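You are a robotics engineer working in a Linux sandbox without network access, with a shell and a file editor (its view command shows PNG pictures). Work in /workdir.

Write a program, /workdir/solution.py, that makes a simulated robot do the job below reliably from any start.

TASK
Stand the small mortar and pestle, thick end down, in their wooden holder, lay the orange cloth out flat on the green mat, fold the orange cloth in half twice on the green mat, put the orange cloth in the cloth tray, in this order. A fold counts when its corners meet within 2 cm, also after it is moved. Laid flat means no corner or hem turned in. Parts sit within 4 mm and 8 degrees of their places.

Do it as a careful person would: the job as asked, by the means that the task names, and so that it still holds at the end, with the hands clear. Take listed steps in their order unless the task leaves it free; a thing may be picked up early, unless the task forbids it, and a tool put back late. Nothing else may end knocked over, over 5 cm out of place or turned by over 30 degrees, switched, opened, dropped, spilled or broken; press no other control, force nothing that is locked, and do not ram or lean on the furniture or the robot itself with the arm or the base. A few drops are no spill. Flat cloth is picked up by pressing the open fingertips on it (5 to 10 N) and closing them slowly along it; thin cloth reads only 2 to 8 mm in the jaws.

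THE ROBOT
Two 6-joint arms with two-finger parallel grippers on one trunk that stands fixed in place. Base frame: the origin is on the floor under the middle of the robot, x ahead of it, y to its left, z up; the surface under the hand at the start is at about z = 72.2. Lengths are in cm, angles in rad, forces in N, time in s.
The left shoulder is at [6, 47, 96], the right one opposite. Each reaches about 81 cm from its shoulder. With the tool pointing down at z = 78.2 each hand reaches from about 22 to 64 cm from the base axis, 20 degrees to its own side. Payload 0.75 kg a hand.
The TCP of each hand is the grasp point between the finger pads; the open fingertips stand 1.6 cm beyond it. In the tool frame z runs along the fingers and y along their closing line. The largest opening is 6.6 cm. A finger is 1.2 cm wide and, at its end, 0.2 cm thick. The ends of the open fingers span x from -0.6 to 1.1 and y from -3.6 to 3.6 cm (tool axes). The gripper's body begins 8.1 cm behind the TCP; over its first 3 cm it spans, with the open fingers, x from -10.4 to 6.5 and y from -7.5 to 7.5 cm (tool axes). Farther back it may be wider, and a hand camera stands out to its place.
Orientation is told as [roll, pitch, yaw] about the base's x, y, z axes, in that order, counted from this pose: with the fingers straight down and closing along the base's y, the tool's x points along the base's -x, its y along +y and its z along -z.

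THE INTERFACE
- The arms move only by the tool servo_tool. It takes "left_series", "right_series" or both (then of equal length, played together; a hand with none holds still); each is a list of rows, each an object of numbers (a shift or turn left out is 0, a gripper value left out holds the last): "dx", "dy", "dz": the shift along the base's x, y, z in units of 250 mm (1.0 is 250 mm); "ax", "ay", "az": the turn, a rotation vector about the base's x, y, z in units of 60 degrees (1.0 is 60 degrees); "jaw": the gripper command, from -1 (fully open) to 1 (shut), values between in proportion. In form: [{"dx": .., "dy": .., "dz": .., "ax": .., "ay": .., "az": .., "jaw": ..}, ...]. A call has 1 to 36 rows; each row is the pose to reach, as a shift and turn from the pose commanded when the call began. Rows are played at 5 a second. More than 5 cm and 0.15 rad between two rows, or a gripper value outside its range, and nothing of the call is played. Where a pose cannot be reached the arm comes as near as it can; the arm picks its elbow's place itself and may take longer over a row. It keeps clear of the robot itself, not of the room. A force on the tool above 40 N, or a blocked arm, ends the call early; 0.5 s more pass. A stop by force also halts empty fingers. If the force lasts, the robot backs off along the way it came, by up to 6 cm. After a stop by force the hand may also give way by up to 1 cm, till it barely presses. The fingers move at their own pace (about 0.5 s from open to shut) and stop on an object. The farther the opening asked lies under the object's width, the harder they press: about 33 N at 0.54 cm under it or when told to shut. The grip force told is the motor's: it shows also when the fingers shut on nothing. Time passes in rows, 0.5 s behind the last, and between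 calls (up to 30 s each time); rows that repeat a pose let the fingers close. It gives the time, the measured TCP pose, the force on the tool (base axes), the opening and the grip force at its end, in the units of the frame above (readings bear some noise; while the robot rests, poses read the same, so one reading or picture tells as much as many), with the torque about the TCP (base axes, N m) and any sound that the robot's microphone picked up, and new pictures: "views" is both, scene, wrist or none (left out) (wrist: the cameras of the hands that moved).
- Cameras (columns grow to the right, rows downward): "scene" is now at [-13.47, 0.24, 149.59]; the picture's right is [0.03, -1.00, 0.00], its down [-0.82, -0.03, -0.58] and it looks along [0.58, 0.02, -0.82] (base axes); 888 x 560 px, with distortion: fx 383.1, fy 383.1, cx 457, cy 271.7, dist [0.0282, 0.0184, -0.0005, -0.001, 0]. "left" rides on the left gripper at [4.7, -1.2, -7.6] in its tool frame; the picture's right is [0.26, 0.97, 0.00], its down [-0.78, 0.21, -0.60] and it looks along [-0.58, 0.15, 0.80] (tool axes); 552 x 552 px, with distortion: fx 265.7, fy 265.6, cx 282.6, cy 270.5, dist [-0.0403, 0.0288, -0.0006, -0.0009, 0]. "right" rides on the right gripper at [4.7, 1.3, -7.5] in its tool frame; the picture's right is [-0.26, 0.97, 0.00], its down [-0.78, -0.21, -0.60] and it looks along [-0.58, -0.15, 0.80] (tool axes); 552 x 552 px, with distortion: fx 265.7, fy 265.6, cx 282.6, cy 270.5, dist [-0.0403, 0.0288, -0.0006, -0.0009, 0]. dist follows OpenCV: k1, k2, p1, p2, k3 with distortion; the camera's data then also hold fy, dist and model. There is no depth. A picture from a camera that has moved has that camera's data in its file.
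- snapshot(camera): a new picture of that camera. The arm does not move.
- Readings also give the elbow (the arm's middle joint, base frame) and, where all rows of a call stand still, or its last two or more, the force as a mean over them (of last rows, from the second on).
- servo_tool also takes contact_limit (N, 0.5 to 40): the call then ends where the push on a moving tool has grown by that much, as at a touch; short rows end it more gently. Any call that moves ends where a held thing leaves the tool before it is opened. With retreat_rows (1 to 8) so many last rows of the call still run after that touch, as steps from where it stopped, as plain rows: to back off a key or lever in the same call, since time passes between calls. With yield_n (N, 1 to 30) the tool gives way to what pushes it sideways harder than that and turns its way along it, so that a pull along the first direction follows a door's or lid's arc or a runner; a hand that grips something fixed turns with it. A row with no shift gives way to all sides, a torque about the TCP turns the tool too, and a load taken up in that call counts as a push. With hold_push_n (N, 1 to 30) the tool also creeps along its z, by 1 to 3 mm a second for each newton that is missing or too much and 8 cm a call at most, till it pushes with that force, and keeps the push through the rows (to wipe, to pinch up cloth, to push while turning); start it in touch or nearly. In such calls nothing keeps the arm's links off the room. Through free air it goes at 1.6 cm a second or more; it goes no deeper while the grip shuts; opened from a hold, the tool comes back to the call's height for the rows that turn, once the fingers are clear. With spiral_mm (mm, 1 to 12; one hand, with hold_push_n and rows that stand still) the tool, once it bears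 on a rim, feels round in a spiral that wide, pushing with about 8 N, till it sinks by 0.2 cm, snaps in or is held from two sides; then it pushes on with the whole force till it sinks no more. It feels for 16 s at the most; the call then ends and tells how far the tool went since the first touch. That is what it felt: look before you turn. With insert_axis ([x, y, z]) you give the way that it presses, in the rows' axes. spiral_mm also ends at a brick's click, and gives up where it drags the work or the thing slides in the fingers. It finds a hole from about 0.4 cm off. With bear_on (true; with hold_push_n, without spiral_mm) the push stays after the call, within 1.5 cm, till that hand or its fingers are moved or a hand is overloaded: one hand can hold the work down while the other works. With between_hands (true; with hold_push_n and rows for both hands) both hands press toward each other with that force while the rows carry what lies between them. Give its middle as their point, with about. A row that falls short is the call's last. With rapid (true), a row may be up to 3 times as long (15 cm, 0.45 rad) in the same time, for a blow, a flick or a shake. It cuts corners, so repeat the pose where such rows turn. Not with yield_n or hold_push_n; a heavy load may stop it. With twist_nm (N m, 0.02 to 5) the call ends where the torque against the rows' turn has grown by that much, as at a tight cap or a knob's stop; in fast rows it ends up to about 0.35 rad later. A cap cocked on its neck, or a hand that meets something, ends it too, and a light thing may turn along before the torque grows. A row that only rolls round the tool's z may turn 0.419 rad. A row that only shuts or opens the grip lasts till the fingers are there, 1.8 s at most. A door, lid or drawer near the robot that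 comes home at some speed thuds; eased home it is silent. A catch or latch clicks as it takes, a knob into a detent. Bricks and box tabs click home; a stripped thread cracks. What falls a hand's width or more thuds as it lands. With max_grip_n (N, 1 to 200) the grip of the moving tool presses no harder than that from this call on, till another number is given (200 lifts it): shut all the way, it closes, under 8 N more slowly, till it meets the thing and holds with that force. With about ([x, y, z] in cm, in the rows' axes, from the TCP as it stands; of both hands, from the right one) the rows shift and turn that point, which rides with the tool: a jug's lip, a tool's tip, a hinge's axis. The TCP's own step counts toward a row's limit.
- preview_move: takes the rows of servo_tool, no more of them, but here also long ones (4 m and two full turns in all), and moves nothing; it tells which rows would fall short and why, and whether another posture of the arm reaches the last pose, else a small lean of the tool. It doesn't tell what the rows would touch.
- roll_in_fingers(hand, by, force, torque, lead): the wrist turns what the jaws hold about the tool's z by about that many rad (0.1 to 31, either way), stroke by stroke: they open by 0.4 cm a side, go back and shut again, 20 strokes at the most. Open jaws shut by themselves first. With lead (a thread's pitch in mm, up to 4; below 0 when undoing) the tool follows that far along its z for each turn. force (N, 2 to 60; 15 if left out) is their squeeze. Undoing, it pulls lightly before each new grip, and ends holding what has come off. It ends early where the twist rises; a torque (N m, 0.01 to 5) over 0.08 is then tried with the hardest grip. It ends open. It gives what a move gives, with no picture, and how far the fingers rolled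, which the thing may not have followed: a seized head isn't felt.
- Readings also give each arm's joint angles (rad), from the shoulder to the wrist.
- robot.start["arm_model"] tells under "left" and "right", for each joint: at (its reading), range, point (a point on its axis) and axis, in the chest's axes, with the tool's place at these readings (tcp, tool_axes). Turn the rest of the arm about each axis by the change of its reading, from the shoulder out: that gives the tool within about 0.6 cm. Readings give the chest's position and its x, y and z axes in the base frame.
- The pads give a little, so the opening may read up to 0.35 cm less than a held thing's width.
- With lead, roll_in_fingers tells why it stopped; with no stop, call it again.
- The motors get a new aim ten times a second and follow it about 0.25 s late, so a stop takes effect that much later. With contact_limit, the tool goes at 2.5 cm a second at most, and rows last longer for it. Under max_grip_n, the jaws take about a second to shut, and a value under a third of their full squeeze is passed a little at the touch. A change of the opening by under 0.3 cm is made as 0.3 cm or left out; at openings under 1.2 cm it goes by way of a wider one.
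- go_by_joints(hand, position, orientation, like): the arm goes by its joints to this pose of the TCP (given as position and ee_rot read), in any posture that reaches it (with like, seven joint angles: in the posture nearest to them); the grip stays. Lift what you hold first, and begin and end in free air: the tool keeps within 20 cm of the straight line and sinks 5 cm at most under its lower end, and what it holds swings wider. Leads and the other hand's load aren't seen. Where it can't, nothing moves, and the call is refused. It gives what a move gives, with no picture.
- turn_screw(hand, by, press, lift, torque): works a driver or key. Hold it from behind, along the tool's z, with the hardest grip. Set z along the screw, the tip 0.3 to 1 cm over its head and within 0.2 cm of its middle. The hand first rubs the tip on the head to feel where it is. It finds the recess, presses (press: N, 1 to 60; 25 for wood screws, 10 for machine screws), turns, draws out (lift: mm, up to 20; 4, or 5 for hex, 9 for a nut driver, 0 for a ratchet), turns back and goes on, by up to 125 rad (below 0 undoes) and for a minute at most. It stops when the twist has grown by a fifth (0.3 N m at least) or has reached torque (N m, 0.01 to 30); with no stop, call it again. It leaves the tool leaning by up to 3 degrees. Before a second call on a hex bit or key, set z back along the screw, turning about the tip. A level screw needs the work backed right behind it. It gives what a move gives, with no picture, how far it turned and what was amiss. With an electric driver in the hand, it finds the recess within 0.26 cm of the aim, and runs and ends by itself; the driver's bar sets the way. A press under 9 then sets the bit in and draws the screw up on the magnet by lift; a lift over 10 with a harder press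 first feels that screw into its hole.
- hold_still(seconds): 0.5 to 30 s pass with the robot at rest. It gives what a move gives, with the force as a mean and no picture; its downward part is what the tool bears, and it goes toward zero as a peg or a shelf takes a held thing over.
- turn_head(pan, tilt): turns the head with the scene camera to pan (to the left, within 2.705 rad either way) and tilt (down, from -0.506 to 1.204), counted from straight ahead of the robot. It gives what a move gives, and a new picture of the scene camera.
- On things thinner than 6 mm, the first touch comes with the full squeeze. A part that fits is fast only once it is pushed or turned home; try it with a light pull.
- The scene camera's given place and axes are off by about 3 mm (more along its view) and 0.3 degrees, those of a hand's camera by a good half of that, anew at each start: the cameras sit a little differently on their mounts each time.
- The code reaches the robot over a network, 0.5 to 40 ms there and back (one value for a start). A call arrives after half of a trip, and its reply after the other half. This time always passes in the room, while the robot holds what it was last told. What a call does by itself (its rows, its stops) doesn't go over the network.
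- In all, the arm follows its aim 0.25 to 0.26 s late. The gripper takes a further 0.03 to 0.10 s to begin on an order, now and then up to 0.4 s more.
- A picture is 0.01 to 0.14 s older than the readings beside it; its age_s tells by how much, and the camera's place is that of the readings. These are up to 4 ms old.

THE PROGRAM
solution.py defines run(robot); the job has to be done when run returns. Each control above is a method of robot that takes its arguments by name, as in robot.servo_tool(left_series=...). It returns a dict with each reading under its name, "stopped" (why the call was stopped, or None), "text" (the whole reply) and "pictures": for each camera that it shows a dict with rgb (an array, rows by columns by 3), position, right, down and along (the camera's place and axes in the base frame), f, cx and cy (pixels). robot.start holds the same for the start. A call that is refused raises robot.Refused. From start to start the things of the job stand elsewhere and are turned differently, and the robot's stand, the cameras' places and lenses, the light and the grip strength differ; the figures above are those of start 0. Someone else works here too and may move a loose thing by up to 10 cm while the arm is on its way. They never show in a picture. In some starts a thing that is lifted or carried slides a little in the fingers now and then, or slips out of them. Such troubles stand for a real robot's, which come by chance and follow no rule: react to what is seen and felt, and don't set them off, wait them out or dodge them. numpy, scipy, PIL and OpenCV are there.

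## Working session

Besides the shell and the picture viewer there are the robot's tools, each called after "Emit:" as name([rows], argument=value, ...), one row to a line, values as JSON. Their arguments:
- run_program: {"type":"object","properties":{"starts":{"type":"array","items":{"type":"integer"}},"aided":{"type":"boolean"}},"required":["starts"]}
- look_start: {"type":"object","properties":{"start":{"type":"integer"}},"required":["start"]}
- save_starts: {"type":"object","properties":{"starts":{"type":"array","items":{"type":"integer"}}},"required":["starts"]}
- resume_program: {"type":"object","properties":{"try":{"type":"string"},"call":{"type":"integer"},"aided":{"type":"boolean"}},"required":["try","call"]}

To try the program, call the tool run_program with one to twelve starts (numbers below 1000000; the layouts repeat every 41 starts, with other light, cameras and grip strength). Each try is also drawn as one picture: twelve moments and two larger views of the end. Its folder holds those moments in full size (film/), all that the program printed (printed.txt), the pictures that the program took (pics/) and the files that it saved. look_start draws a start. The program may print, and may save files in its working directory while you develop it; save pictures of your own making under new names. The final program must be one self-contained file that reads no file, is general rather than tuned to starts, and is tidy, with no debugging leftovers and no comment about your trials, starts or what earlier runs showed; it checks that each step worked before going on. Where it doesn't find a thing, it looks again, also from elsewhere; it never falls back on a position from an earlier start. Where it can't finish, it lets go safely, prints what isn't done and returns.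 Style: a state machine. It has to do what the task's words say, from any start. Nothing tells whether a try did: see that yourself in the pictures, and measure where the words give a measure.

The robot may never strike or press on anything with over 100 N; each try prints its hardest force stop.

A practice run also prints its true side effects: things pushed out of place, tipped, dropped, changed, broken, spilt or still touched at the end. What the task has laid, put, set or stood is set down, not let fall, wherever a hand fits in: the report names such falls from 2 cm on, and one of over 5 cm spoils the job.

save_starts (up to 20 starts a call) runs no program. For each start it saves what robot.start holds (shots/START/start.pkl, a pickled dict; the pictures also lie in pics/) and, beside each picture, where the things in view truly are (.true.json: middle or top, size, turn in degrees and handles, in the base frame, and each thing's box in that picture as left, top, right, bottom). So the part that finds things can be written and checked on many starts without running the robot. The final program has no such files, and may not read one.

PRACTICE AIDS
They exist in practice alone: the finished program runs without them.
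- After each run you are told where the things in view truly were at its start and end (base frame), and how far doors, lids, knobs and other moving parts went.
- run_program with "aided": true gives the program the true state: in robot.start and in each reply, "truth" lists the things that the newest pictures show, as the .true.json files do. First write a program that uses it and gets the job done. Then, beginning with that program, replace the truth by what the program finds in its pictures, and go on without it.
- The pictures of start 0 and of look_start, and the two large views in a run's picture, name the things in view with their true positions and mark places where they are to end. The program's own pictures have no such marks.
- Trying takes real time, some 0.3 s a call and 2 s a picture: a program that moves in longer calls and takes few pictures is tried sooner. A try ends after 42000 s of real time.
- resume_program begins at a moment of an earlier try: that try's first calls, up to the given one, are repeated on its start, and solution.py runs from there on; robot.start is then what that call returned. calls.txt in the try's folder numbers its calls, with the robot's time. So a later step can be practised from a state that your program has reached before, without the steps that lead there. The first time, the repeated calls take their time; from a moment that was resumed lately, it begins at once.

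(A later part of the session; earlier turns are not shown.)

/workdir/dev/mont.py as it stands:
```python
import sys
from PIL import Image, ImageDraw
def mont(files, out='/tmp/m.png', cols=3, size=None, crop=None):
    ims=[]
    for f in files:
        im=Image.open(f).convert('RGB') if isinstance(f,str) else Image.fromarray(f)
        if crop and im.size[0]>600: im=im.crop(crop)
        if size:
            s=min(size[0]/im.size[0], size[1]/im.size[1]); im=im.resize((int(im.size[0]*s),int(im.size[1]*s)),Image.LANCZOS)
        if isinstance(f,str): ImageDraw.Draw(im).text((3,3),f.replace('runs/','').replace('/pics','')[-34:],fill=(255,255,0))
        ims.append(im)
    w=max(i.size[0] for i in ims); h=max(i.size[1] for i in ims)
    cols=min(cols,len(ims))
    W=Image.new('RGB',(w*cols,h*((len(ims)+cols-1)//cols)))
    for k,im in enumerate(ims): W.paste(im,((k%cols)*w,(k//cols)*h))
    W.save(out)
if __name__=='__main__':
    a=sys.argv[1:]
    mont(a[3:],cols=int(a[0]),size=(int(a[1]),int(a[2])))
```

View /tmp/m_s.png

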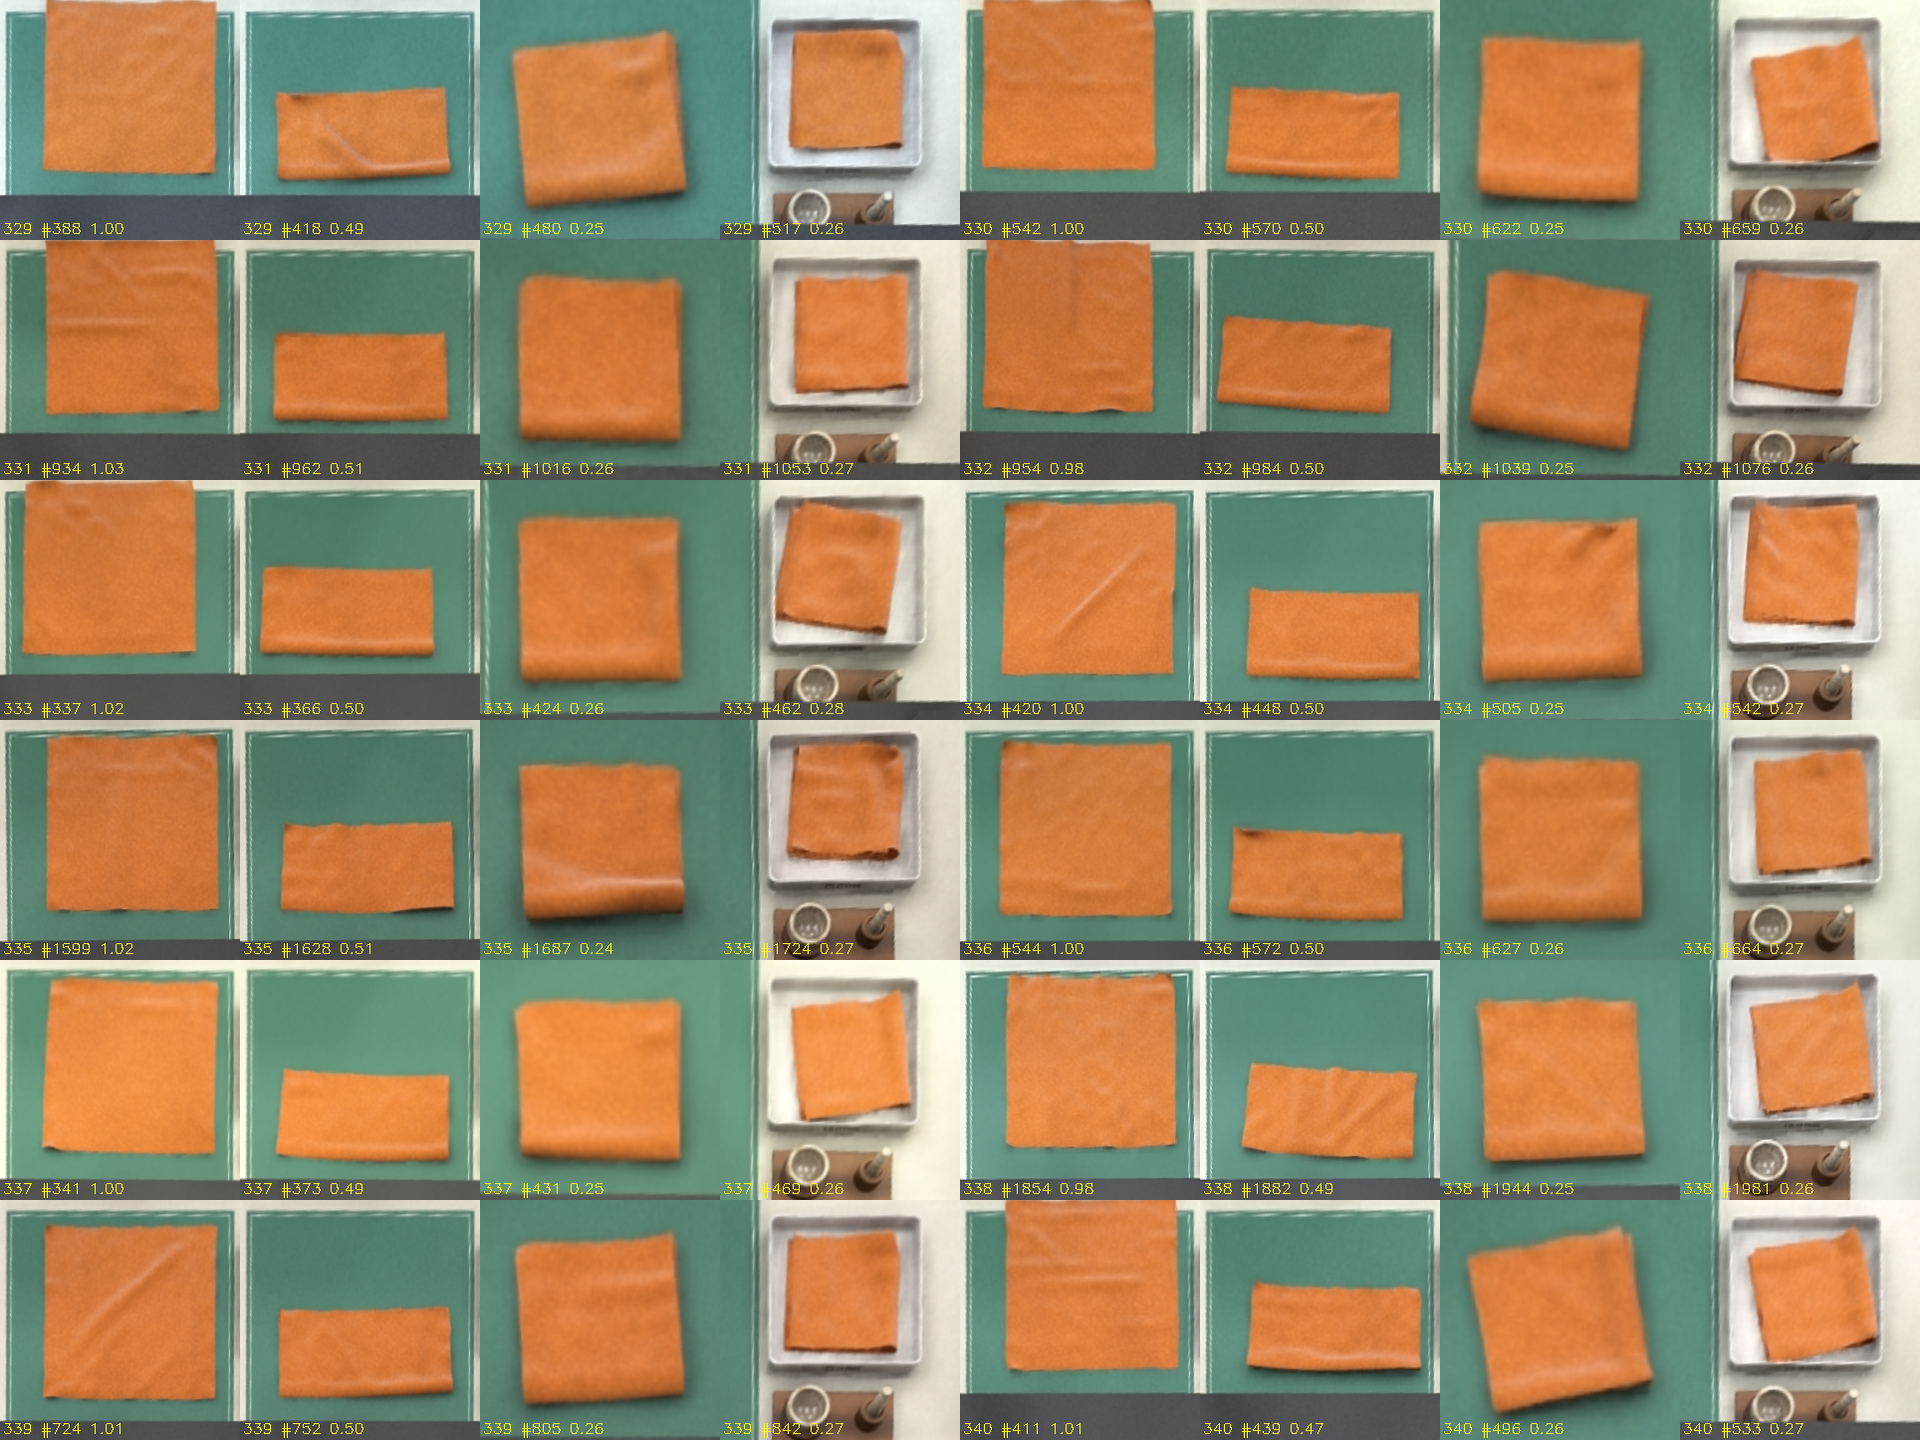

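View /tmp/m_c.png

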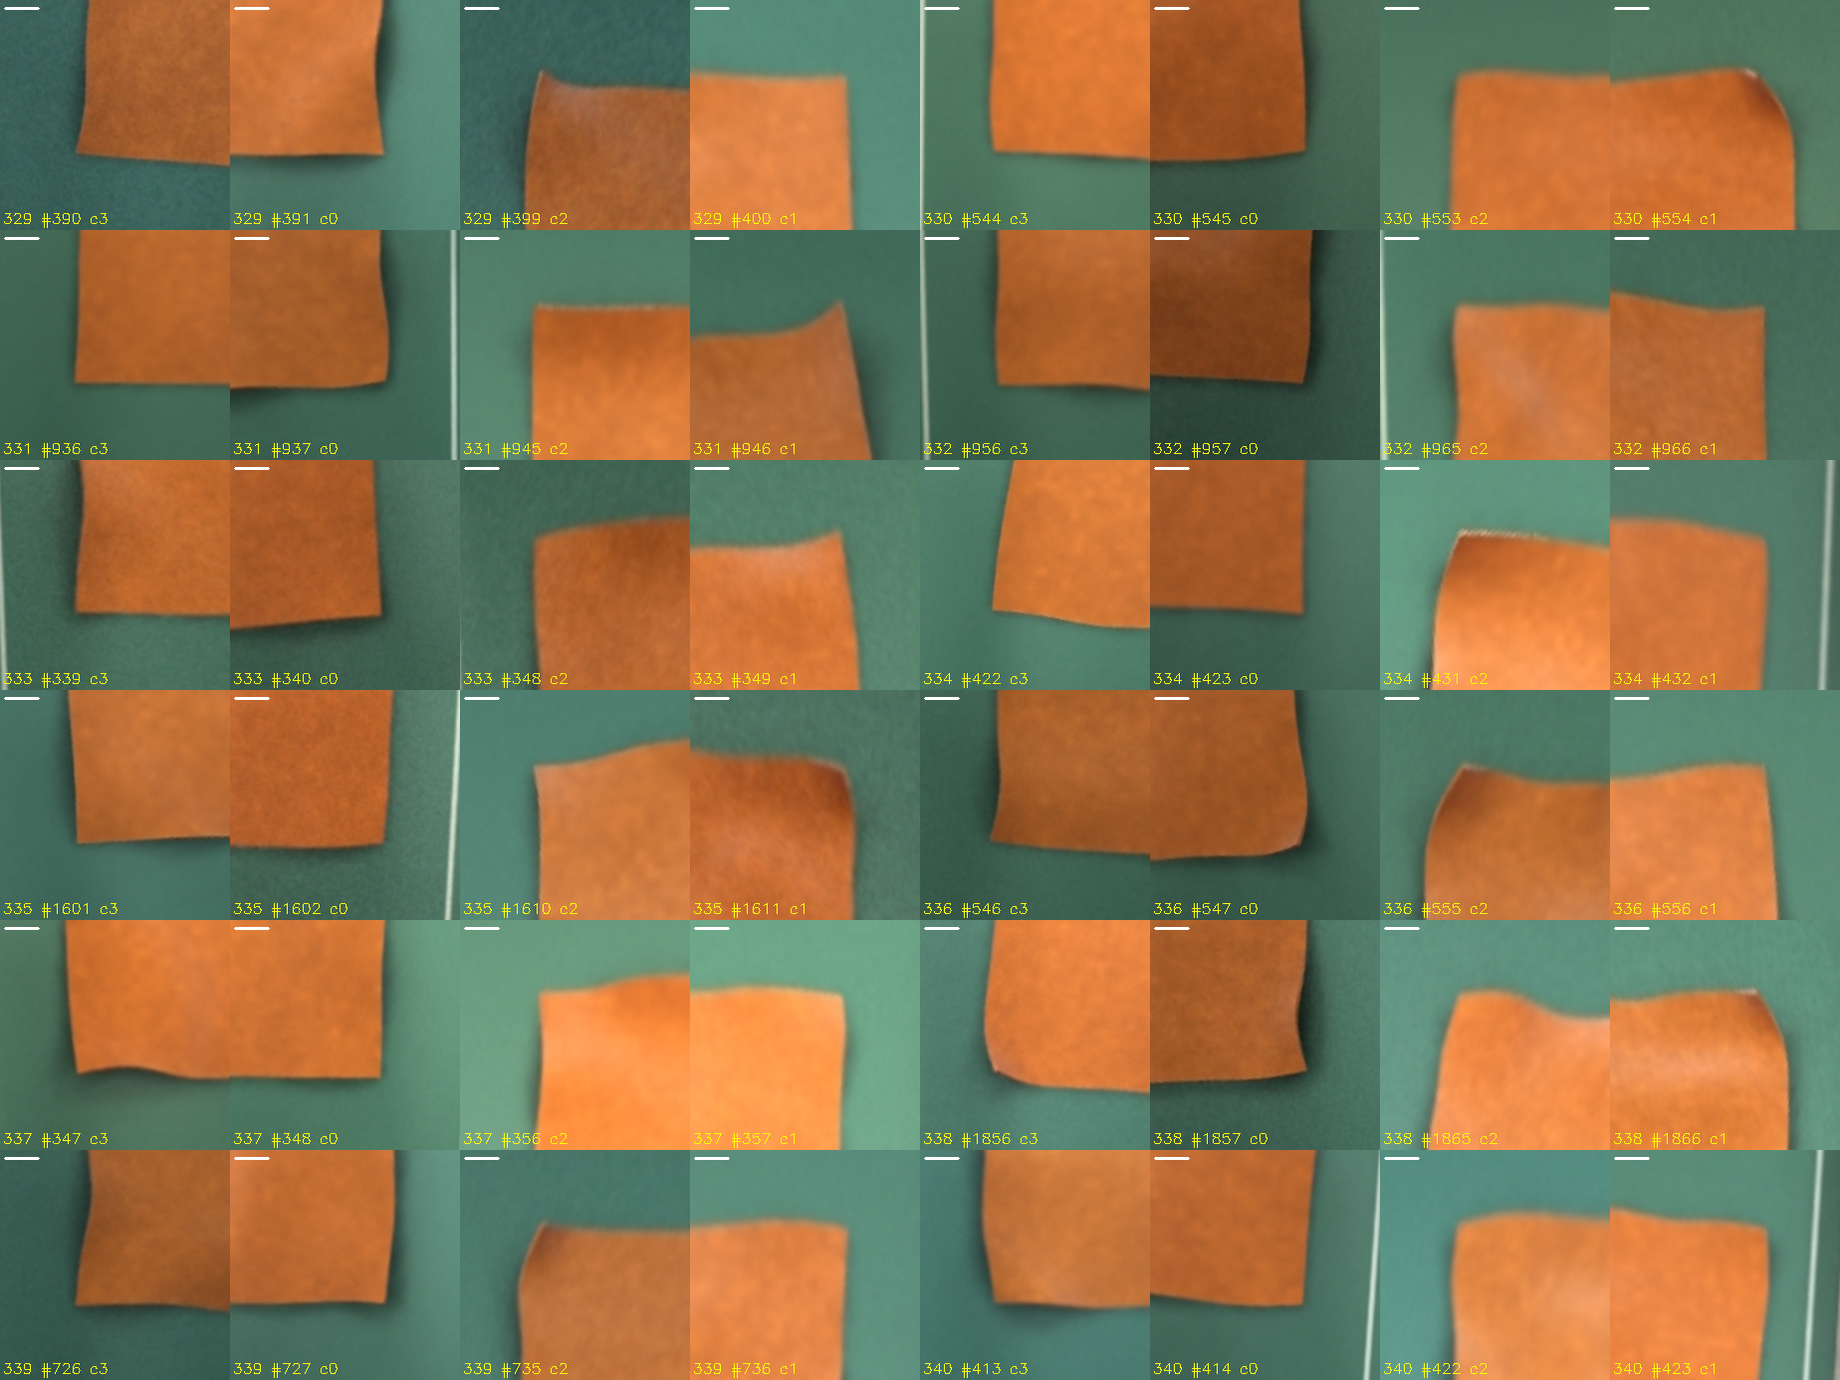

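```bash
cd /workdir && R=runs/123_start; L(){ ls $1/pics/*_right.png | xargs -n1 basename | sort -n | tail -4 | head -1 | sed "s#^#$1/pics/#"; }; python3 dev/mont.py 6 320 320 ${R}329/pics/154_right.png ${R}329/pics/163_right.png ${R}331/pics/122_left.png ${R}331/pics/149_right.png ${R}332/pics/166_right.png ${R}332/pics/178_right.png ${R}332/pics/200_right.png $(ls ${R}333/pics/04[5-9]_left.png | tail -1) ${R}333/pics/056_left.png ${R}334/pics/130_left.png ${R}334/pics/157_right.png ${R}334/pics/170_right.png ${R}334/pics/187_right.png ${R}336/pics/085_right.png ${R}336/pics/094_right.png $(L ${R}331) $(L ${R}334) $(L runs/122_start317); sed -n 160,178p ${R}334/calls.txt; cmp solution.py runs/123_start340/solution.py && cmp solution.py runs/122_start317/solution.py && echo same file; grep -n "open(\|truth\|pickle\|import " solution.py
```

```text
160 188.4 s snapshot
161 188.5 s snapshot
162 191.5 s servo_tool
163 191.5 s snapshot
164 193.2 s servo_tool
165 193.3 s snapshot
166 197.5 s servo_tool
167 197.7 s preview_move
168 202.9 s servo_tool
169 204.1 s servo_tool
170 204.8 s servo_tool
171 205.5 s servo_tool
172 206.2 s servo_tool
173 207.0 s servo_tool
174 207.0 s snapshot
175 208.0 s servo_tool
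176 210.0 s servo_tool
177 210.7 s servo_tool
178 212.6 s servo_tool
same file
7:from functools import partial
8:from itertools import product
10:import cv2
11:import numpy as np
12:from scipy.ndimage import gaussian_filter1d
13:from scipy.optimize import least_squares, minimize
14:from scipy.spatial.transform import Rotation
```

View /tmp/m.png

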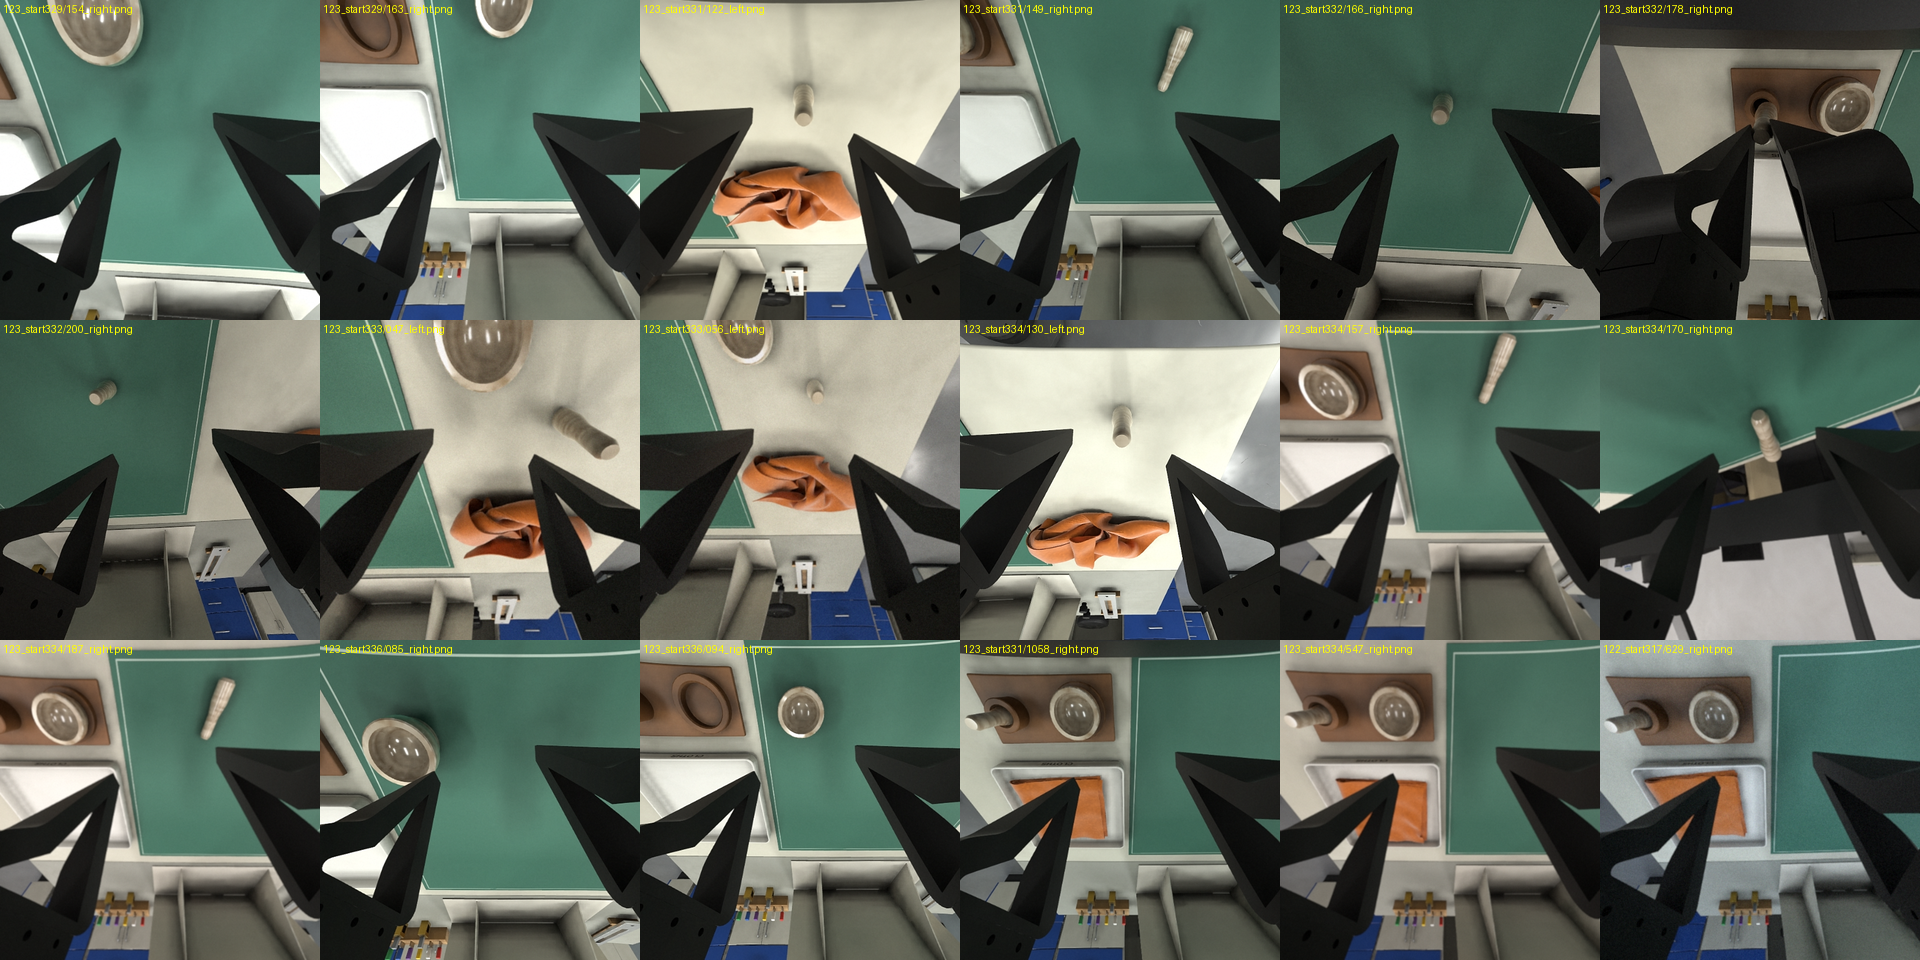

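```bash
cd /workdir && sed -n 118,152p runs/123_start331/calls.txt; sed -n 980,1047p solution.py; grep -n "class Rig" -A150 solution.py | sed -n 1,150p; grep -n "^PESTLE\|^MORTAR" -A3 solution.py; grep -n "class Piece" -A32 solution.py
```

```text
118 130.9 s servo_tool
119 131.7 s servo_tool
120 132.4 s servo_tool
121 133.2 s servo_tool
122 133.9 s servo_tool
123 134.7 s servo_tool
124 136.8 s servo_tool
125 138.0 s servo_tool
126 139.7 s servo_tool
127 143.3 s servo_tool
128 146.2 s servo_tool
129 146.2 s snapshot
130 148.0 s servo_tool
131 148.0 s snapshot
132 152.3 s servo_tool
133 152.5 s preview_move
134 157.7 s servo_tool
135 158.8 s servo_tool
136 159.6 s servo_tool
137 160.3 s servo_tool
138 161.0 s servo_tool
139 161.1 s snapshot
140 162.0 s servo_tool
141 164.0 s servo_tool
142 164.7 s servo_tool
143 166.7 s servo_tool
144 167.4 s servo_tool
145 168.9 s servo_tool
146 174.1 s servo_tool
147 175.8 s servo_tool
148 176.6 s servo_tool
149 177.3 s servo_tool
150 178.1 s servo_tool
151 178.8 s servo_tool
152 179.5 s servo_tool
# ---------------------------------------------------------------- handling the stone pieces

LOOKOUT_Z = 87.0
RELAY = np.array([28.0, 0.0, MAT_Z])
CANTS = sorted(0.15 * np.arange(-15, 16), key=abs)


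def lookout(hand, place, aside=0.0):
    return pose((max(place[0] + 1.5, DECK_X + 6.5), place[1] + aside), LOOKOUT_Z, -0.26 * SIDE[hand])


def views_round(rig, place):
    """Pictures of a place from either side of it."""
    hand = "left" if place[1] > 4 else "right"
    withdraw(rig, [OTHER[hand]])
    views = []
    for aside in np.copysign(6, rig.arms[hand].goal[1] - place[1]) * np.array([1, -1]):
        now = rig.arms[hand].goal
        travel(rig, {hand: [raised(now, max(0, LOOKOUT_Z - 3 - now[2])), lookout(hand, place, aside)]},
               openings={hand: FULL_OPENING})
        views.append(rig.look(hand))
    return views


def best_hold(rig, bench, hand, piece, foot, axis, cant):
    """The pose with the most room in which the fingers hold a piece at an angle to its axis, or None."""
    usual = -0.26 * SIDE[hand]
    tilt = np.arccos(axis[2])
    if tilt < 0.15:
        ways = [(usual + turn_by, cant) for turn_by in np.linspace(-1.8, 1.8, 19)]
    else:
        ways = [(usual + wrap(bearing(-way * axis) - usual), cant + way * tilt) for way in (1, -1)]
    middle = foot + piece.held_at * axis
    bite = np.interp(abs(cant), (0, 0.7), (piece.bite, 0.5))

    def crowding(way):
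        fingers = middle[:2] + np.outer((1, -1), left_of(heading(way[0]))) * piece.opening / 2
        gap = min(bench.gap(name, fingers).min() for name in ("cloth", "mortar", "pestle") if name != piece.name)
        return abs(way[0] - usual) - min(gap, 3.0)

    for yaw, pitch in sorted(ways, key=crowding):
        hold = backed_off(pose(middle, middle[2], yaw, pitch * heading(yaw)), -bite)
        if (abs(pitch) < 1.2 and bench.has_room(hold, piece.opening, ("cloth", "holder", "tray", piece.name))
                and all(rig.arms[hand].can_take(raised(hold, by)) for by in (0, 6))):
            return hold
    return None


def way_over(bench, piece, start, end, hanging):
    """Poses from above one pose to above another for a piece that hangs so far, as low as things allow."""
    path = np.linspace(start, end, int(norm((end - start)[:2]) / 2.5) + 2)
    path[:, 2] = bench.skyline(path, 6.5, piece.name) + hanging + 2.2
    return path


def plan_transfer(rig, bench, hand, piece, source, target):
    """The hand's poses for picking a piece up and for putting it down, or None."""
    for cant in CANTS:
        ends = [best_hold(rig, bench, hand, piece, *place, cant) for place in (source, target)]
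        if any(end is None for end in ends):
            continue
        between = way_over(bench, piece, *ends, ends[1][2] - bench.floor(target[0]))
        dips = [end + pose(-0.5 * AHEAD, by) for end in ends for by in (6, -0.8, 6)]
        if all(map(rig.arms[hand].can_take, between)) and rig.allows(hand, dips):
            return ends
    return None


309:class Rig:
310-    """Moves the hands through true poses and takes pictures."""
311-
312-    def __init__(self, robot):
313-        self.robot = robot
314-        self.arms = {hand: Arm(hand, robot.start) for hand in HANDS}
315-        self.scene_shift = np.zeros(3)
316-
317-    def look(self, camera):
318-        reply = self.robot.snapshot(camera=camera)
319-        view = View(reply["pictures"][camera])
320-        if camera == "scene":
321-            view.place += self.scene_shift
322-        else:
323-            arm = self.arms[camera]
324-            if camera + "_position" in reply:
325-                arm.read(reply)
326-            view.place, view.axes = arm.camera(arm.joints, arm.faults)
327-            view.tool, view.cast = arm.chain(arm.joints, arm.faults)[:2], arm.cast
328-        return view
329-
330-    def move(self, paths, speed=20.0, openings=None, touching=False, least_time=0.0, **options):
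331-        """Takes hands through their waypoints together; returns why it was stopped, or None."""
332-        paths = {hand: np.vstack([self.arms[hand].goal, path]) for hand, path in paths.items()}
333-        longest = max(map(len, paths.values()))
334-        paths = {hand: np.pad(path, ((0, longest - len(path)), (0, 0)), "edge") for hand, path in paths.items()}
335-        steps = np.array([np.diff(path, axis=0) for path in paths.values()])
336-        spans = np.maximum(norm(steps[..., :3]) / speed, norm(steps[..., 3:]) / 0.62).max(0) + 1e-6
337-        knots = np.r_[0, np.cumsum(spans)]
338-        count = int(np.ceil(max(knots[-1] + min(knots[-1], 0.4), least_time) / ROW_TIME))
339-        pace = np.minimum(np.minimum(np.arange(1, count + 1), np.arange(count, 0, -1)), 3)
340-        times = np.cumsum(pace) / pace.sum() * knots[-1]
341-        tracks = {}
342-        for hand, path in paths.items():
343-            poses = np.column_stack([np.interp(times, knots, column) for column in path.T])
344-            arm = self.arms[hand]
345-            widths = np.linspace(arm.opening, (openings or {}).get(hand, arm.opening), count + 1)[1:]
346-            tracks[hand] = [(*aim, width) for aim, width in zip(arm.commands(poses, "hold_push_n" in options), widths)]
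347-        stopped = self.play(tracks, **options)
348-        for hand, path in paths.items():
349-            arm = self.arms[hand]
350-            if not stopped:
351-                arm.goal = path[-1]
352-                if not touching:
353-                    arm.anchor(arm.joints_for(arm.goal, arm.joints))
354-        return stopped
355-
356-    def play(self, tracks, **options):
357-        """Sends tracks of (place, axes, opening) in as many calls and rows as the robot's limits ask for."""
358-        arms = [self.arms[hand] for hand in tracks]
359-        ahead = list(zip(*tracks.values()))
360-        while ahead:
361-            rows = [np.array([np.r_[np.zeros(6), arm.opening] for arm in arms])]
362-            while ahead and len(rows) <= MAX_ROWS - 3 and norm(rows[-1][:, 3:6]).max() < 2.6:
363-                reached = ahead.pop(0)
364-                row = np.array([np.r_[place - arm.aim[0], turn_between(axes, arm.aim[1]), opening]
365-                                for arm, (place, axes, opening) in zip(arms, reached)])
366-                step = row - rows[-1]
367-                parts = 1 + int(max(norm(step[:, :3]).max() / 4.9, norm(step[:, 3:6]).max() / 0.147))
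368-                rows += list(np.linspace(rows[-1], row, parts + 1)[1:])
369-            values = np.array(rows[1:]) / ROW_UNITS + np.eye(7)[6]
370-            reply = self.robot.servo_tool(**options, **{
371-                arm.hand + "_series": [dict(zip(ROW_FIELDS, row)) for row in values[:, i].tolist()]
372-                for i, arm in enumerate(arms)})
373-            for arm, (place, axes, opening) in zip(arms, reached):
374-                arm.aim, arm.opening = (place, axes), opening
375-            for arm in self.arms.values():
376-                arm.read(reply)
377-            if reply["stopped"] or "out of reach" in reply["text"]:
378-                for arm in arms:
379-                    arm.halt()
380-                    if f"({arm.hand} hand): the held thing left" in reply["text"]:
381-                        arm.opening = max(arm.width, 0.0)
382-                return reply["stopped"] or "a hand fell short"
383-        return None
384-
385-    def allows(self, hand, poses):
386-        """Whether the robot lets a hand go through these poses, for all it knows of its own body."""
387-        arm, rows = self.arms[hand], []
388-        for hand_pose in poses:
389-            joints = arm.usual_joints(hand_pose)
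390-            if joints is None:
391-                return False
392-            place, axes = arm.command(joints)
393-            row = np.r_[place - arm.aim[0], turn_between(axes, arm.aim[1])] / ROW_UNITS[:6]
394-            rows.append(dict(zip(ROW_FIELDS, row.tolist() + [-1])))
395-        return "short by" not in self.robot.preview_move(**{hand + "_series": rows})["text"]
396-
397-    def grip(self, openings, steps=1, **options):
398-        """Moves only the fingers."""
399-        tracks = {}
400-        for hand, opening in openings.items():
401-            arm = self.arms[hand]
402-            tracks[hand] = [(*arm.aim, width) for width in np.linspace(arm.opening, opening, steps + 1)[1:]]
403-        return self.play(tracks, **options)
404-
405-    def settle(self, hands, within=0.15):
406-        """Works off what is left between the hands and their goals."""
407-        for _ in range(4):
408-            off = [hand for hand in hands if norm((self.arms[hand].measured() - self.arms[hand].goal)[:3]) > within]
409-            if not off:
410-                return
411-            self.move({hand: self.arms[hand].goal for hand in off})
412-
413-    def wait(self, seconds):
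414-        reply = self.robot.hold_still(seconds=seconds)
415-        for arm in self.arms.values():
416-            arm.read(reply)
417-
418-
419-# ---------------------------------------------------------------- pictures
420-
421-OUTLINE_STEP = 0.25
422-
423-
424-def disk(radius):
425-    return cv2.getStructuringElement(cv2.MORPH_ELLIPSE, (2 * radius + 1, 2 * radius + 1))
426-
427-
428-def sample(image, pixels, method=cv2.INTER_LINEAR):
429-    """Values of an image at any array of pixels; zero outside it."""
430-    flat = np.asarray(pixels, np.float32).reshape(-1, 2)
431-    padded = np.pad(flat, ((0, -len(flat) % 256), (0, 0))).reshape(-1, 256, 2)
432-    values = cv2.remap(image, padded, None, method).reshape((-1,) + image.shape[2:])
433-    return values[:len(flat)].reshape(np.shape(pixels)[:-1] + image.shape[2:])
434-
435-
436-def grid_round(middle, half, step, z):
437-    """Level points round a place, in rows of like y."""
438-    xs, ys = (middle[i] + step * np.arange(-int(half[i] / step), int(half[i] / step) + 1) for i in (0, 1))
439-    return np.stack(np.meshgrid(xs, ys, [z]), -1)[:, :, 0]
440-
441-
442-def channels(view, blur=0.8):
443-    return cv2.split(cv2.GaussianBlur(view.rgb.astype(np.float32), (0, 0), blur) + 4)
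444-
445-
446-def outlines(mask, least_area):
447-    """Outer outlines of a mask's parts, the largest first."""
448-    found = cv2.findContours(mask.astype(np.uint8), cv2.RETR_EXTERNAL, cv2.CHAIN_APPROX_NONE)[0]
449-    return [part[:, 0] for part in sorted(found, key=cv2.contourArea, reverse=True)
450-            if cv2.contourArea(part) > least_area]
451-
452-
453-def resampled(points, count=None):
454-    """A closed outline, counter-clockwise, in even steps."""
455-    points = np.vstack([points, points[:1]])
456-    if cv2.contourArea(points.astype(np.float32), True) < 0:
457-        points = points[::-1]
458-    run = np.r_[0, np.cumsum(norm(np.diff(points, axis=0)))]
774:MORTAR = Piece("mortar", [(0.1, 2.25), (1.3, 2.3), (1.9, 2.65), (3.3, 2.8)], top_circle=(2.28, 3.3),
775-               held_at=2.6, bite=1.25, seat_offset=4.1, seat_circle=(2.47, 1.03))
776:PESTLE = Piece("pestle", [(0.1, 0.75), (0.6, 0.97), (2.2, 1.0), (3.6, 0.8), (5.2, 0.65), (6.6, 0.72), (7, 0.52)],
777-               top_circle=(-0.55, 7.0), held_at=5.4, bite=1.8, seat_offset=-4.8, seat_circle=(1.07, 2.37))
778-PIECES = (MORTAR, PESTLE)
779-LYING = list(np.column_stack([CIRCLE[::10], np.zeros(12)]))
751:class Piece:
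752-    """A turned stone piece: its radii by height, the circle on its top, where it is held, and its seat."""
753-
754-    def __init__(self, name, profile, top_circle, held_at, bite, seat_offset, seat_circle):
755-        self.name, self.top_circle, self.held_at, self.bite = name, top_circle, held_at, bite
756-        self.seat_offset, self.seat_circle = seat_offset, seat_circle
757-        self.heights, self.radii = np.array(profile).T
758-        self.height, self.radius = self.heights.max(), self.radii.max()
759-        self.width = 2 * np.interp(held_at, self.heights, self.radii)
760-        self.opening = min(self.width + 2.6, FULL_OPENING)
761-
762-    def box(self, foot, axis):
763-        reach, top = axis[:2] * self.height / 2, (foot + self.surface(axis))[:, 2].max()
764-        return foot[:2] + reach, bearing(axis), (norm(reach) + self.radius, self.radius), top
765-
766-    def surface(self, axis, share=1.0, around=24):
767-        """Points on the piece with its foot at the origin."""
768-        side = unit(np.cross(axis, UP + (0.01, 0, 0)))
769-        ring = CIRCLE[::len(CIRCLE) // around] @ [side, np.cross(axis, side)]
770-        return (self.heights[:, None, None] * axis + share * self.radii[:, None, None] * ring).reshape(-1, 3)
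771-
772-
773-# A circle is a radius and a height; it is darker inside than outside, or brighter if the radius is below zero.
774-MORTAR = Piece("mortar", [(0.1, 2.25), (1.3, 2.3), (1.9, 2.65), (3.3, 2.8)], top_circle=(2.28, 3.3),
775-               held_at=2.6, bite=1.25, seat_offset=4.1, seat_circle=(2.47, 1.03))
776-PESTLE = Piece("pestle", [(0.1, 0.75), (0.6, 0.97), (2.2, 1.0), (3.6, 0.8), (5.2, 0.65), (6.6, 0.72), (7, 0.52)],
777-               top_circle=(-0.55, 7.0), held_at=5.4, bite=1.8, seat_offset=-4.8, seat_circle=(1.07, 2.37))
778-PIECES = (MORTAR, PESTLE)
779-LYING = list(np.column_stack([CIRCLE[::10], np.zeros(12)]))
780-
781-
782-def widened_plan(view, brightness, grid, by):
783-    """A picture's brightness on a level grid and so far round it."""
```

```bash
cd /workdir && sed -n 100,118p runs/123_start331/calls.txt; echo; sed -n 108,138p runs/123_start334/calls.txt | tr '\n' ';'; echo; sed -n 125,150p runs/122_start317/calls.txt | tr '\n' ';'; cat > dev/peek.py <<'E'
def run(robot):
    s = robot.start
    print({k: s[k] for k in s if k.startswith("left_") and "joint" not in k and "elbow" not in k}, s.get("stopped"))
    print([l for l in s["text"].splitlines() if not l.startswith(("left_", "right_", "chest", "head", "time"))])
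    for cam in ("left", "scene"):
        r = robot.snapshot(camera=cam)
        print([t for t in r.get("truth", []) if "pestle" in t["name"]])
E
cp dev/peek.py solution.py
```

```text
100 112.2 s servo_tool
101 112.2 s snapshot
102 114.0 s servo_tool
103 114.0 s snapshot
104 114.6 s preview_move
105 116.2 s servo_tool
106 116.2 s snapshot
107 117.2 s servo_tool
108 119.1 s servo_tool
109 120.9 s servo_tool
110 121.6 s servo_tool
111 122.5 s servo_tool
112 126.5 s servo_tool
113 127.2 s servo_tool
114 128.0 s servo_tool
115 128.7 s servo_tool
116 129.5 s servo_tool
117 130.2 s servo_tool
118 130.9 s servo_tool

108 119.8 s snapshot;109 121.6 s servo_tool;110 121.6 s snapshot;111 122.8 s preview_move;112 124.4 s servo_tool;113 124.4 s snapshot;114 125.4 s servo_tool;115 127.5 s servo_tool;116 129.5 s servo_tool;117 130.2 s servo_tool;118 131.2 s servo_tool;119 135.5 s servo_tool;120 136.3 s servo_tool;121 137.0 s servo_tool;122 137.7 s servo_tool;123 138.5 s servo_tool;124 139.2 s servo_tool;125 140.0 s servo_tool;126 140.8 s servo_tool;127 141.5 s servo_tool;128 142.2 s servo_tool;129 143.0 s servo_tool;130 143.7 s servo_tool;131 144.9 s servo_tool;132 146.2 s servo_tool;133 148.0 s servo_tool;134 151.6 s servo_tool;135 154.5 s servo_tool;136 154.5 s snapshot;137 156.3 s servo_tool;138 156.3 s snapshot;
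125 140.9 s servo_tool;126 141.6 s servo_tool;127 141.6 s snapshot;128 142.6 s servo_tool;129 144.6 s servo_tool;130 146.8 s servo_tool;131 147.5 s servo_tool;132 148.5 s servo_tool;133 151.8 s servo_tool;134 152.6 s servo_tool;135 153.3 s servo_tool;136 154.1 s servo_tool;137 154.8 s servo_tool;138 155.5 s servo_tool;139 156.3 s servo_tool;140 158.1 s servo_tool;141 160.2 s servo_tool;142 162.0 s servo_tool;143 165.4 s servo_tool;144 168.3 s servo_tool;145 168.3 s snapshot;146 170.1 s servo_tool;147 170.1 s snapshot;148 171.8 s servo_tool;149 171.9 s snapshot;150 173.6 s servo_tool;
```

Emit:
resume_program(try="123_start334", call=122, aided=true)

```text
start 334: the program ran to its end; ended at 138 s after 2 calls; force stops 0; side effects: mc pestle is still touched; picture: runs/124_start334/film.png
truly, at the start (base frame, cm): small cream mortar middle [33.3, 34.3, 73.7], turned -107.0 degrees; small cream pestle middle [25.7, 46.7, 75.5], turned 114.0 degrees; orange cloth middle [46.1, 40.1, 74.2], its own corners [[52.3, 38.0, 72.2], [44.3, 33.7, 72.1], [43.5, 42.2, 75.4], [45.5, 54.4, 72.1]], 21% lying open; green mat top [41.5, 8.0, 72.2], turned -90.0 degrees; cloth tray top [45.0, -24.5, 72.4], turned -90.0 degrees; wooden mortar holder middle [28.0, -23.5, 73.7], turned -90.0 degrees; cloth tray middle [45.0, -24.5, 73.2], turned -90.0 degrees
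truly, at the end (base frame, cm): small cream mortar middle [28.1, -19.0, 74.5], turned -107.0 degrees; small cream pestle middle [26.6, 0.7, 75.1], turned 109.0 degrees; orange cloth middle [46.1, 40.1, 74.2], its own corners [[52.3, 38.0, 72.2], [44.3, 33.7, 72.1], [43.5, 42.2, 75.4], [45.5, 54.4, 72.1]], 21% lying open; cloth tray top [45.0, -24.5, 72.4], turned -90.0 degrees; wooden mortar holder middle [28.0, -23.2, 73.7], turned -90.0 degrees; cloth tray middle [45.0, -24.5, 73.2], turned -90.0 degrees
{'left_position': [28.58, -0.27, 78.16], 'left_ee_rot': [0.04, -0.059, -0.342], 'left_contact_force': [-3.8, 11.3, 3.4], 'left_ft_torque': [-0.13, -0.05, -0.09], 'left_grip_width': 1.25, 'left_grip_force': 21.9} None
["left joints allow a turn about the tool's z of: [3.84, -2.094]"]
[{'name': 'small cream pestle', 'centre': [26.6, 0.7, 75.1], 'size': [2.0, 2.0, 7.0], 'yaw': 109.0, 'tilt': 45, 'foot_top_z': [71.7, 78.6]}]
[{'name': 'small cream pestle', 'centre': [26.6, 0.7, 75.1], 'size': [2.0, 2.0, 7.0], 'yaw': 109.0, 'tilt': 45, 'foot_top_z': [71.7, 78.6]}]
```

Emit:
resume_program(try="123_start334", call=129, aided=true)

```text
start 334: the program ran to its end; ended at 143 s after 2 calls; force stops 0; side effects: mc pestle is still touched; picture: runs/125_start334/film.png
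truly, at the start (base frame, cm): small cream mortar middle [33.3, 34.3, 73.7], turned -107.0 degrees; small cream pestle middle [25.7, 46.7, 75.5], turned 114.0 degrees; orange cloth middle [46.1, 40.1, 74.2], its own corners [[52.3, 38.0, 72.2], [44.3, 33.7, 72.1], [43.5, 42.2, 75.4], [45.5, 54.4, 72.1]], 21% lying open; green mat top [41.5, 8.0, 72.2], turned -90.0 degrees; cloth tray top [45.0, -24.5, 72.4], turned -90.0 degrees; wooden mortar holder middle [28.0, -23.5, 73.7], turned -90.0 degrees; cloth tray middle [45.0, -24.5, 73.2], turned -90.0 degrees
truly, at the end (base frame, cm): small cream mortar middle [28.1, -19.0, 74.5], turned -107.0 degrees; small cream pestle middle [25.7, 0.7, 73.9], turned 89.0 degrees; green mat top [41.5, 8.0, 72.2], turned -90.0 degrees; cloth tray top [45.0, -24.5, 72.4], turned -90.0 degrees; wooden mortar holder middle [28.0, -23.2, 73.7], turned -90.0 degrees; cloth tray middle [45.0, -24.5, 73.2], turned -90.0 degrees
{'left_position': [28.37, -0.42, 75.61], 'left_ee_rot': [0.035, -0.056, -0.346], 'left_contact_force': [0.6, 1.5, 4.6], 'left_ft_torque': [0.01, 0.15, -0.04], 'left_grip_width': 1.25, 'left_grip_force': 21.9} None
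["left joints allow a turn about the tool's z of: [3.84, -2.094]"]
[{'name': 'small cream pestle', 'centre': [25.7, 0.7, 73.9], 'size': [2.0, 2.0, 7.0], 'yaw': 89.0, 'tilt': 76, 'foot_top_z': [71.7, 76.1]}]
[{'name': 'small cream pestle', 'centre': [25.7, 0.7, 73.9], 'size': [2.0, 2.0, 7.0], 'yaw': 89.0, 'tilt': 76, 'foot_top_z': [71.7, 76.1]}]
```

Emit:
resume_program(try="123_start331", call=115, aided=true)

```text
start 331: the program ran to its end; ended at 129 s after 2 calls; force stops 0; side effects: mc pestle is still touched; picture: runs/126_start331/film.png
truly, at the start (base frame, cm): small cream mortar middle [28.4, 29.6, 73.7], turned -89.0 degrees; small cream pestle middle [23.9, 39.4, 75.5], turned 176.0 degrees; orange cloth middle [39.2, 35.7, 73.8], its own corners [[44.5, 31.4, 72.1], [35.0, 28.9, 72.1], [39.9, 28.5, 78.1], [44.3, 47.7, 72.1]], 26% lying open; green mat top [36.5, 3.0, 72.2], turned -90.0 degrees; cloth tray top [40.0, -29.5, 72.4], turned -90.0 degrees; wooden mortar holder middle [23.0, -28.5, 73.7], turned -90.0 degrees; cloth tray middle [40.0, -29.5, 73.2], turned -90.0 degrees
truly, at the end (base frame, cm): small cream mortar middle [22.6, -24.5, 74.5], turned -91.0 degrees; small cream pestle middle [26.2, 0.5, 75.2], turned -174.0 degrees; orange cloth middle [39.2, 35.7, 73.8], its own corners [[44.5, 31.4, 72.1], [35.0, 28.9, 72.1], [39.9, 28.5, 78.1], [44.3, 47.7, 72.1]], 26% lying open; cloth tray top [40.0, -29.5, 72.4], turned -90.0 degrees; wooden mortar holder middle [22.7, -28.7, 73.7], turned -89.0 degrees; cloth tray middle [40.0, -29.5, 73.2], turned -90.0 degrees; leaflet middle [71.1, 6.0, 85.3], turned 90.0 degrees
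{'left_position': [28.03, 0.4, 78.22], 'left_ee_rot': [0.015, 0.009, -0.297], 'left_contact_force': [1.3, -1.2, 4.5], 'left_ft_torque': [0.29, 0.06, -0.05], 'left_grip_width': 1.25, 'left_grip_force': 24.0} None
["left joints allow a turn about the tool's z of: [3.84, -2.094]"]
[{'name': 'small cream pestle', 'centre': [26.2, 0.5, 75.2], 'size': [2.0, 2.0, 7.0], 'yaw': -174.0, 'tilt': 45, 'foot_top_z': [71.8, 78.5]}]
[{'name': 'small cream pestle', 'centre': [26.2, 0.5, 75.2], 'size': [2.0, 2.0, 7.0], 'yaw': -174.0, 'tilt': 45, 'foot_top_z': [71.8, 78.5]}]
```

Emit:
resume_program(try="123_start331", call=122, aided=true)

```text
start 331: the program ran to its end; ended at 134 s after 2 calls; force stops 0; side effects: mc pestle is still touched; picture: runs/127_start331/film.png
truly, at the start (base frame, cm): small cream mortar middle [28.4, 29.6, 73.7], turned -89.0 degrees; small cream pestle middle [23.9, 39.4, 75.5], turned 176.0 degrees; orange cloth middle [39.2, 35.7, 73.8], its own corners [[44.5, 31.4, 72.1], [35.0, 28.9, 72.1], [39.9, 28.5, 78.1], [44.3, 47.7, 72.1]], 26% lying open; green mat top [36.5, 3.0, 72.2], turned -90.0 degrees; cloth tray top [40.0, -29.5, 72.4], turned -90.0 degrees; wooden mortar holder middle [23.0, -28.5, 73.7], turned -90.0 degrees; cloth tray middle [40.0, -29.5, 73.2], turned -90.0 degrees
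truly, at the end (base frame, cm): small cream mortar middle [22.6, -24.5, 74.5], turned -91.0 degrees; small cream pestle middle [25.5, 0.6, 74.0], turned -151.0 degrees; orange cloth middle [39.2, 35.7, 73.8], its own corners [[44.5, 31.4, 72.1], [35.0, 28.9, 72.1], [39.9, 28.5, 78.1], [44.3, 47.7, 72.1]], 26% lying open; cloth tray top [40.0, -29.5, 72.4], turned -90.0 degrees; wooden mortar holder middle [22.7, -28.7, 73.7], turned -89.0 degrees; cloth tray middle [40.0, -29.5, 73.2], turned -90.0 degrees; leaflet middle [71.1, 6.0, 85.3], turned 90.0 degrees
{'left_position': [27.99, 0.39, 75.96], 'left_ee_rot': [0.015, 0.007, -0.297], 'left_contact_force': [1.1, -0.4, 5.4], 'left_ft_torque': [0.28, 0.19, -0.02], 'left_grip_width': 1.25, 'left_grip_force': 24.0} None
["left joints allow a turn about the tool's z of: [3.84, -2.094]"]
[{'name': 'small cream pestle', 'centre': [25.5, 0.6, 74.0], 'size': [2.0, 2.0, 7.0], 'yaw': -151.0, 'tilt': 74, 'foot_top_z': [71.9, 76.2]}]
[{'name': 'small cream pestle', 'centre': [25.5, 0.6, 74.0], 'size': [2.0, 2.0, 7.0], 'yaw': -151.0, 'tilt': 74, 'foot_top_z': [71.9, 76.2]}]
```

Emit:
resume_program(try="122_start317", call=135, aided=true)

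```text
start 317: the program ran to its end; ended at 153 s after 2 calls; force stops 0; side effects: mc pestle is still touched; picture: runs/128_start317/film.png
truly, at the start (base frame, cm): small cream mortar middle [32.0, 38.1, 73.7], turned -70.0 degrees; small cream pestle middle [25.8, 31.8, 75.5], turned -95.0 degrees; orange cloth middle [43.2, 44.8, 73.9], its own corners [[48.1, 41.0, 72.1], [39.8, 36.2, 72.1], [41.4, 41.1, 78.1], [49.0, 55.8, 72.2]], 24% lying open; green mat top [41.5, 8.0, 72.2], turned -90.0 degrees; cloth tray top [45.0, -24.5, 72.4], turned -90.0 degrees; wooden mortar holder middle [28.0, -23.5, 73.7], turned -90.0 degrees; cloth tray middle [45.0, -24.5, 73.2], turned -90.0 degrees
truly, at the end (base frame, cm): small cream mortar middle [28.1, -19.8, 74.5], turned -101.0 degrees; small cream pestle middle [27.8, 0.1, 75.8], turned -90.0 degrees; orange cloth middle [43.2, 44.8, 73.9], its own corners [[48.1, 41.0, 72.1], [39.8, 36.2, 72.1], [41.4, 41.1, 78.1], [49.0, 55.8, 72.2]], 24% lying open; cloth tray top [45.0, -24.5, 72.4], turned -90.0 degrees; wooden mortar holder middle [28.1, -23.9, 73.7], turned -90.0 degrees; cloth tray middle [45.0, -24.5, 73.2], turned -90.0 degrees
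{'left_position': [28.37, -0.55, 79.86], 'left_ee_rot': [-0.03, -0.01, -0.272], 'left_contact_force': [0.7, 5.0, 18.5], 'left_ft_torque': [0.3, 0.07, 0.02], 'left_grip_width': 1.26, 'left_grip_force': 33.2} None
["left joints allow a turn about the tool's z of: [3.84, -2.094]"]
[{'name': 'small cream pestle', 'centre': [27.8, 0.1, 75.8], 'size': [2.0, 2.0, 7.0], 'yaw': -90.0, 'tilt': 11, 'foot_top_z': [72.1, 79.5]}]
[{'name': 'small cream pestle', 'centre': [27.8, 0.1, 75.8], 'size': [2.0, 2.0, 7.0], 'yaw': -90.0, 'tilt': 11, 'foot_top_z': [72.1, 79.5]}]
```

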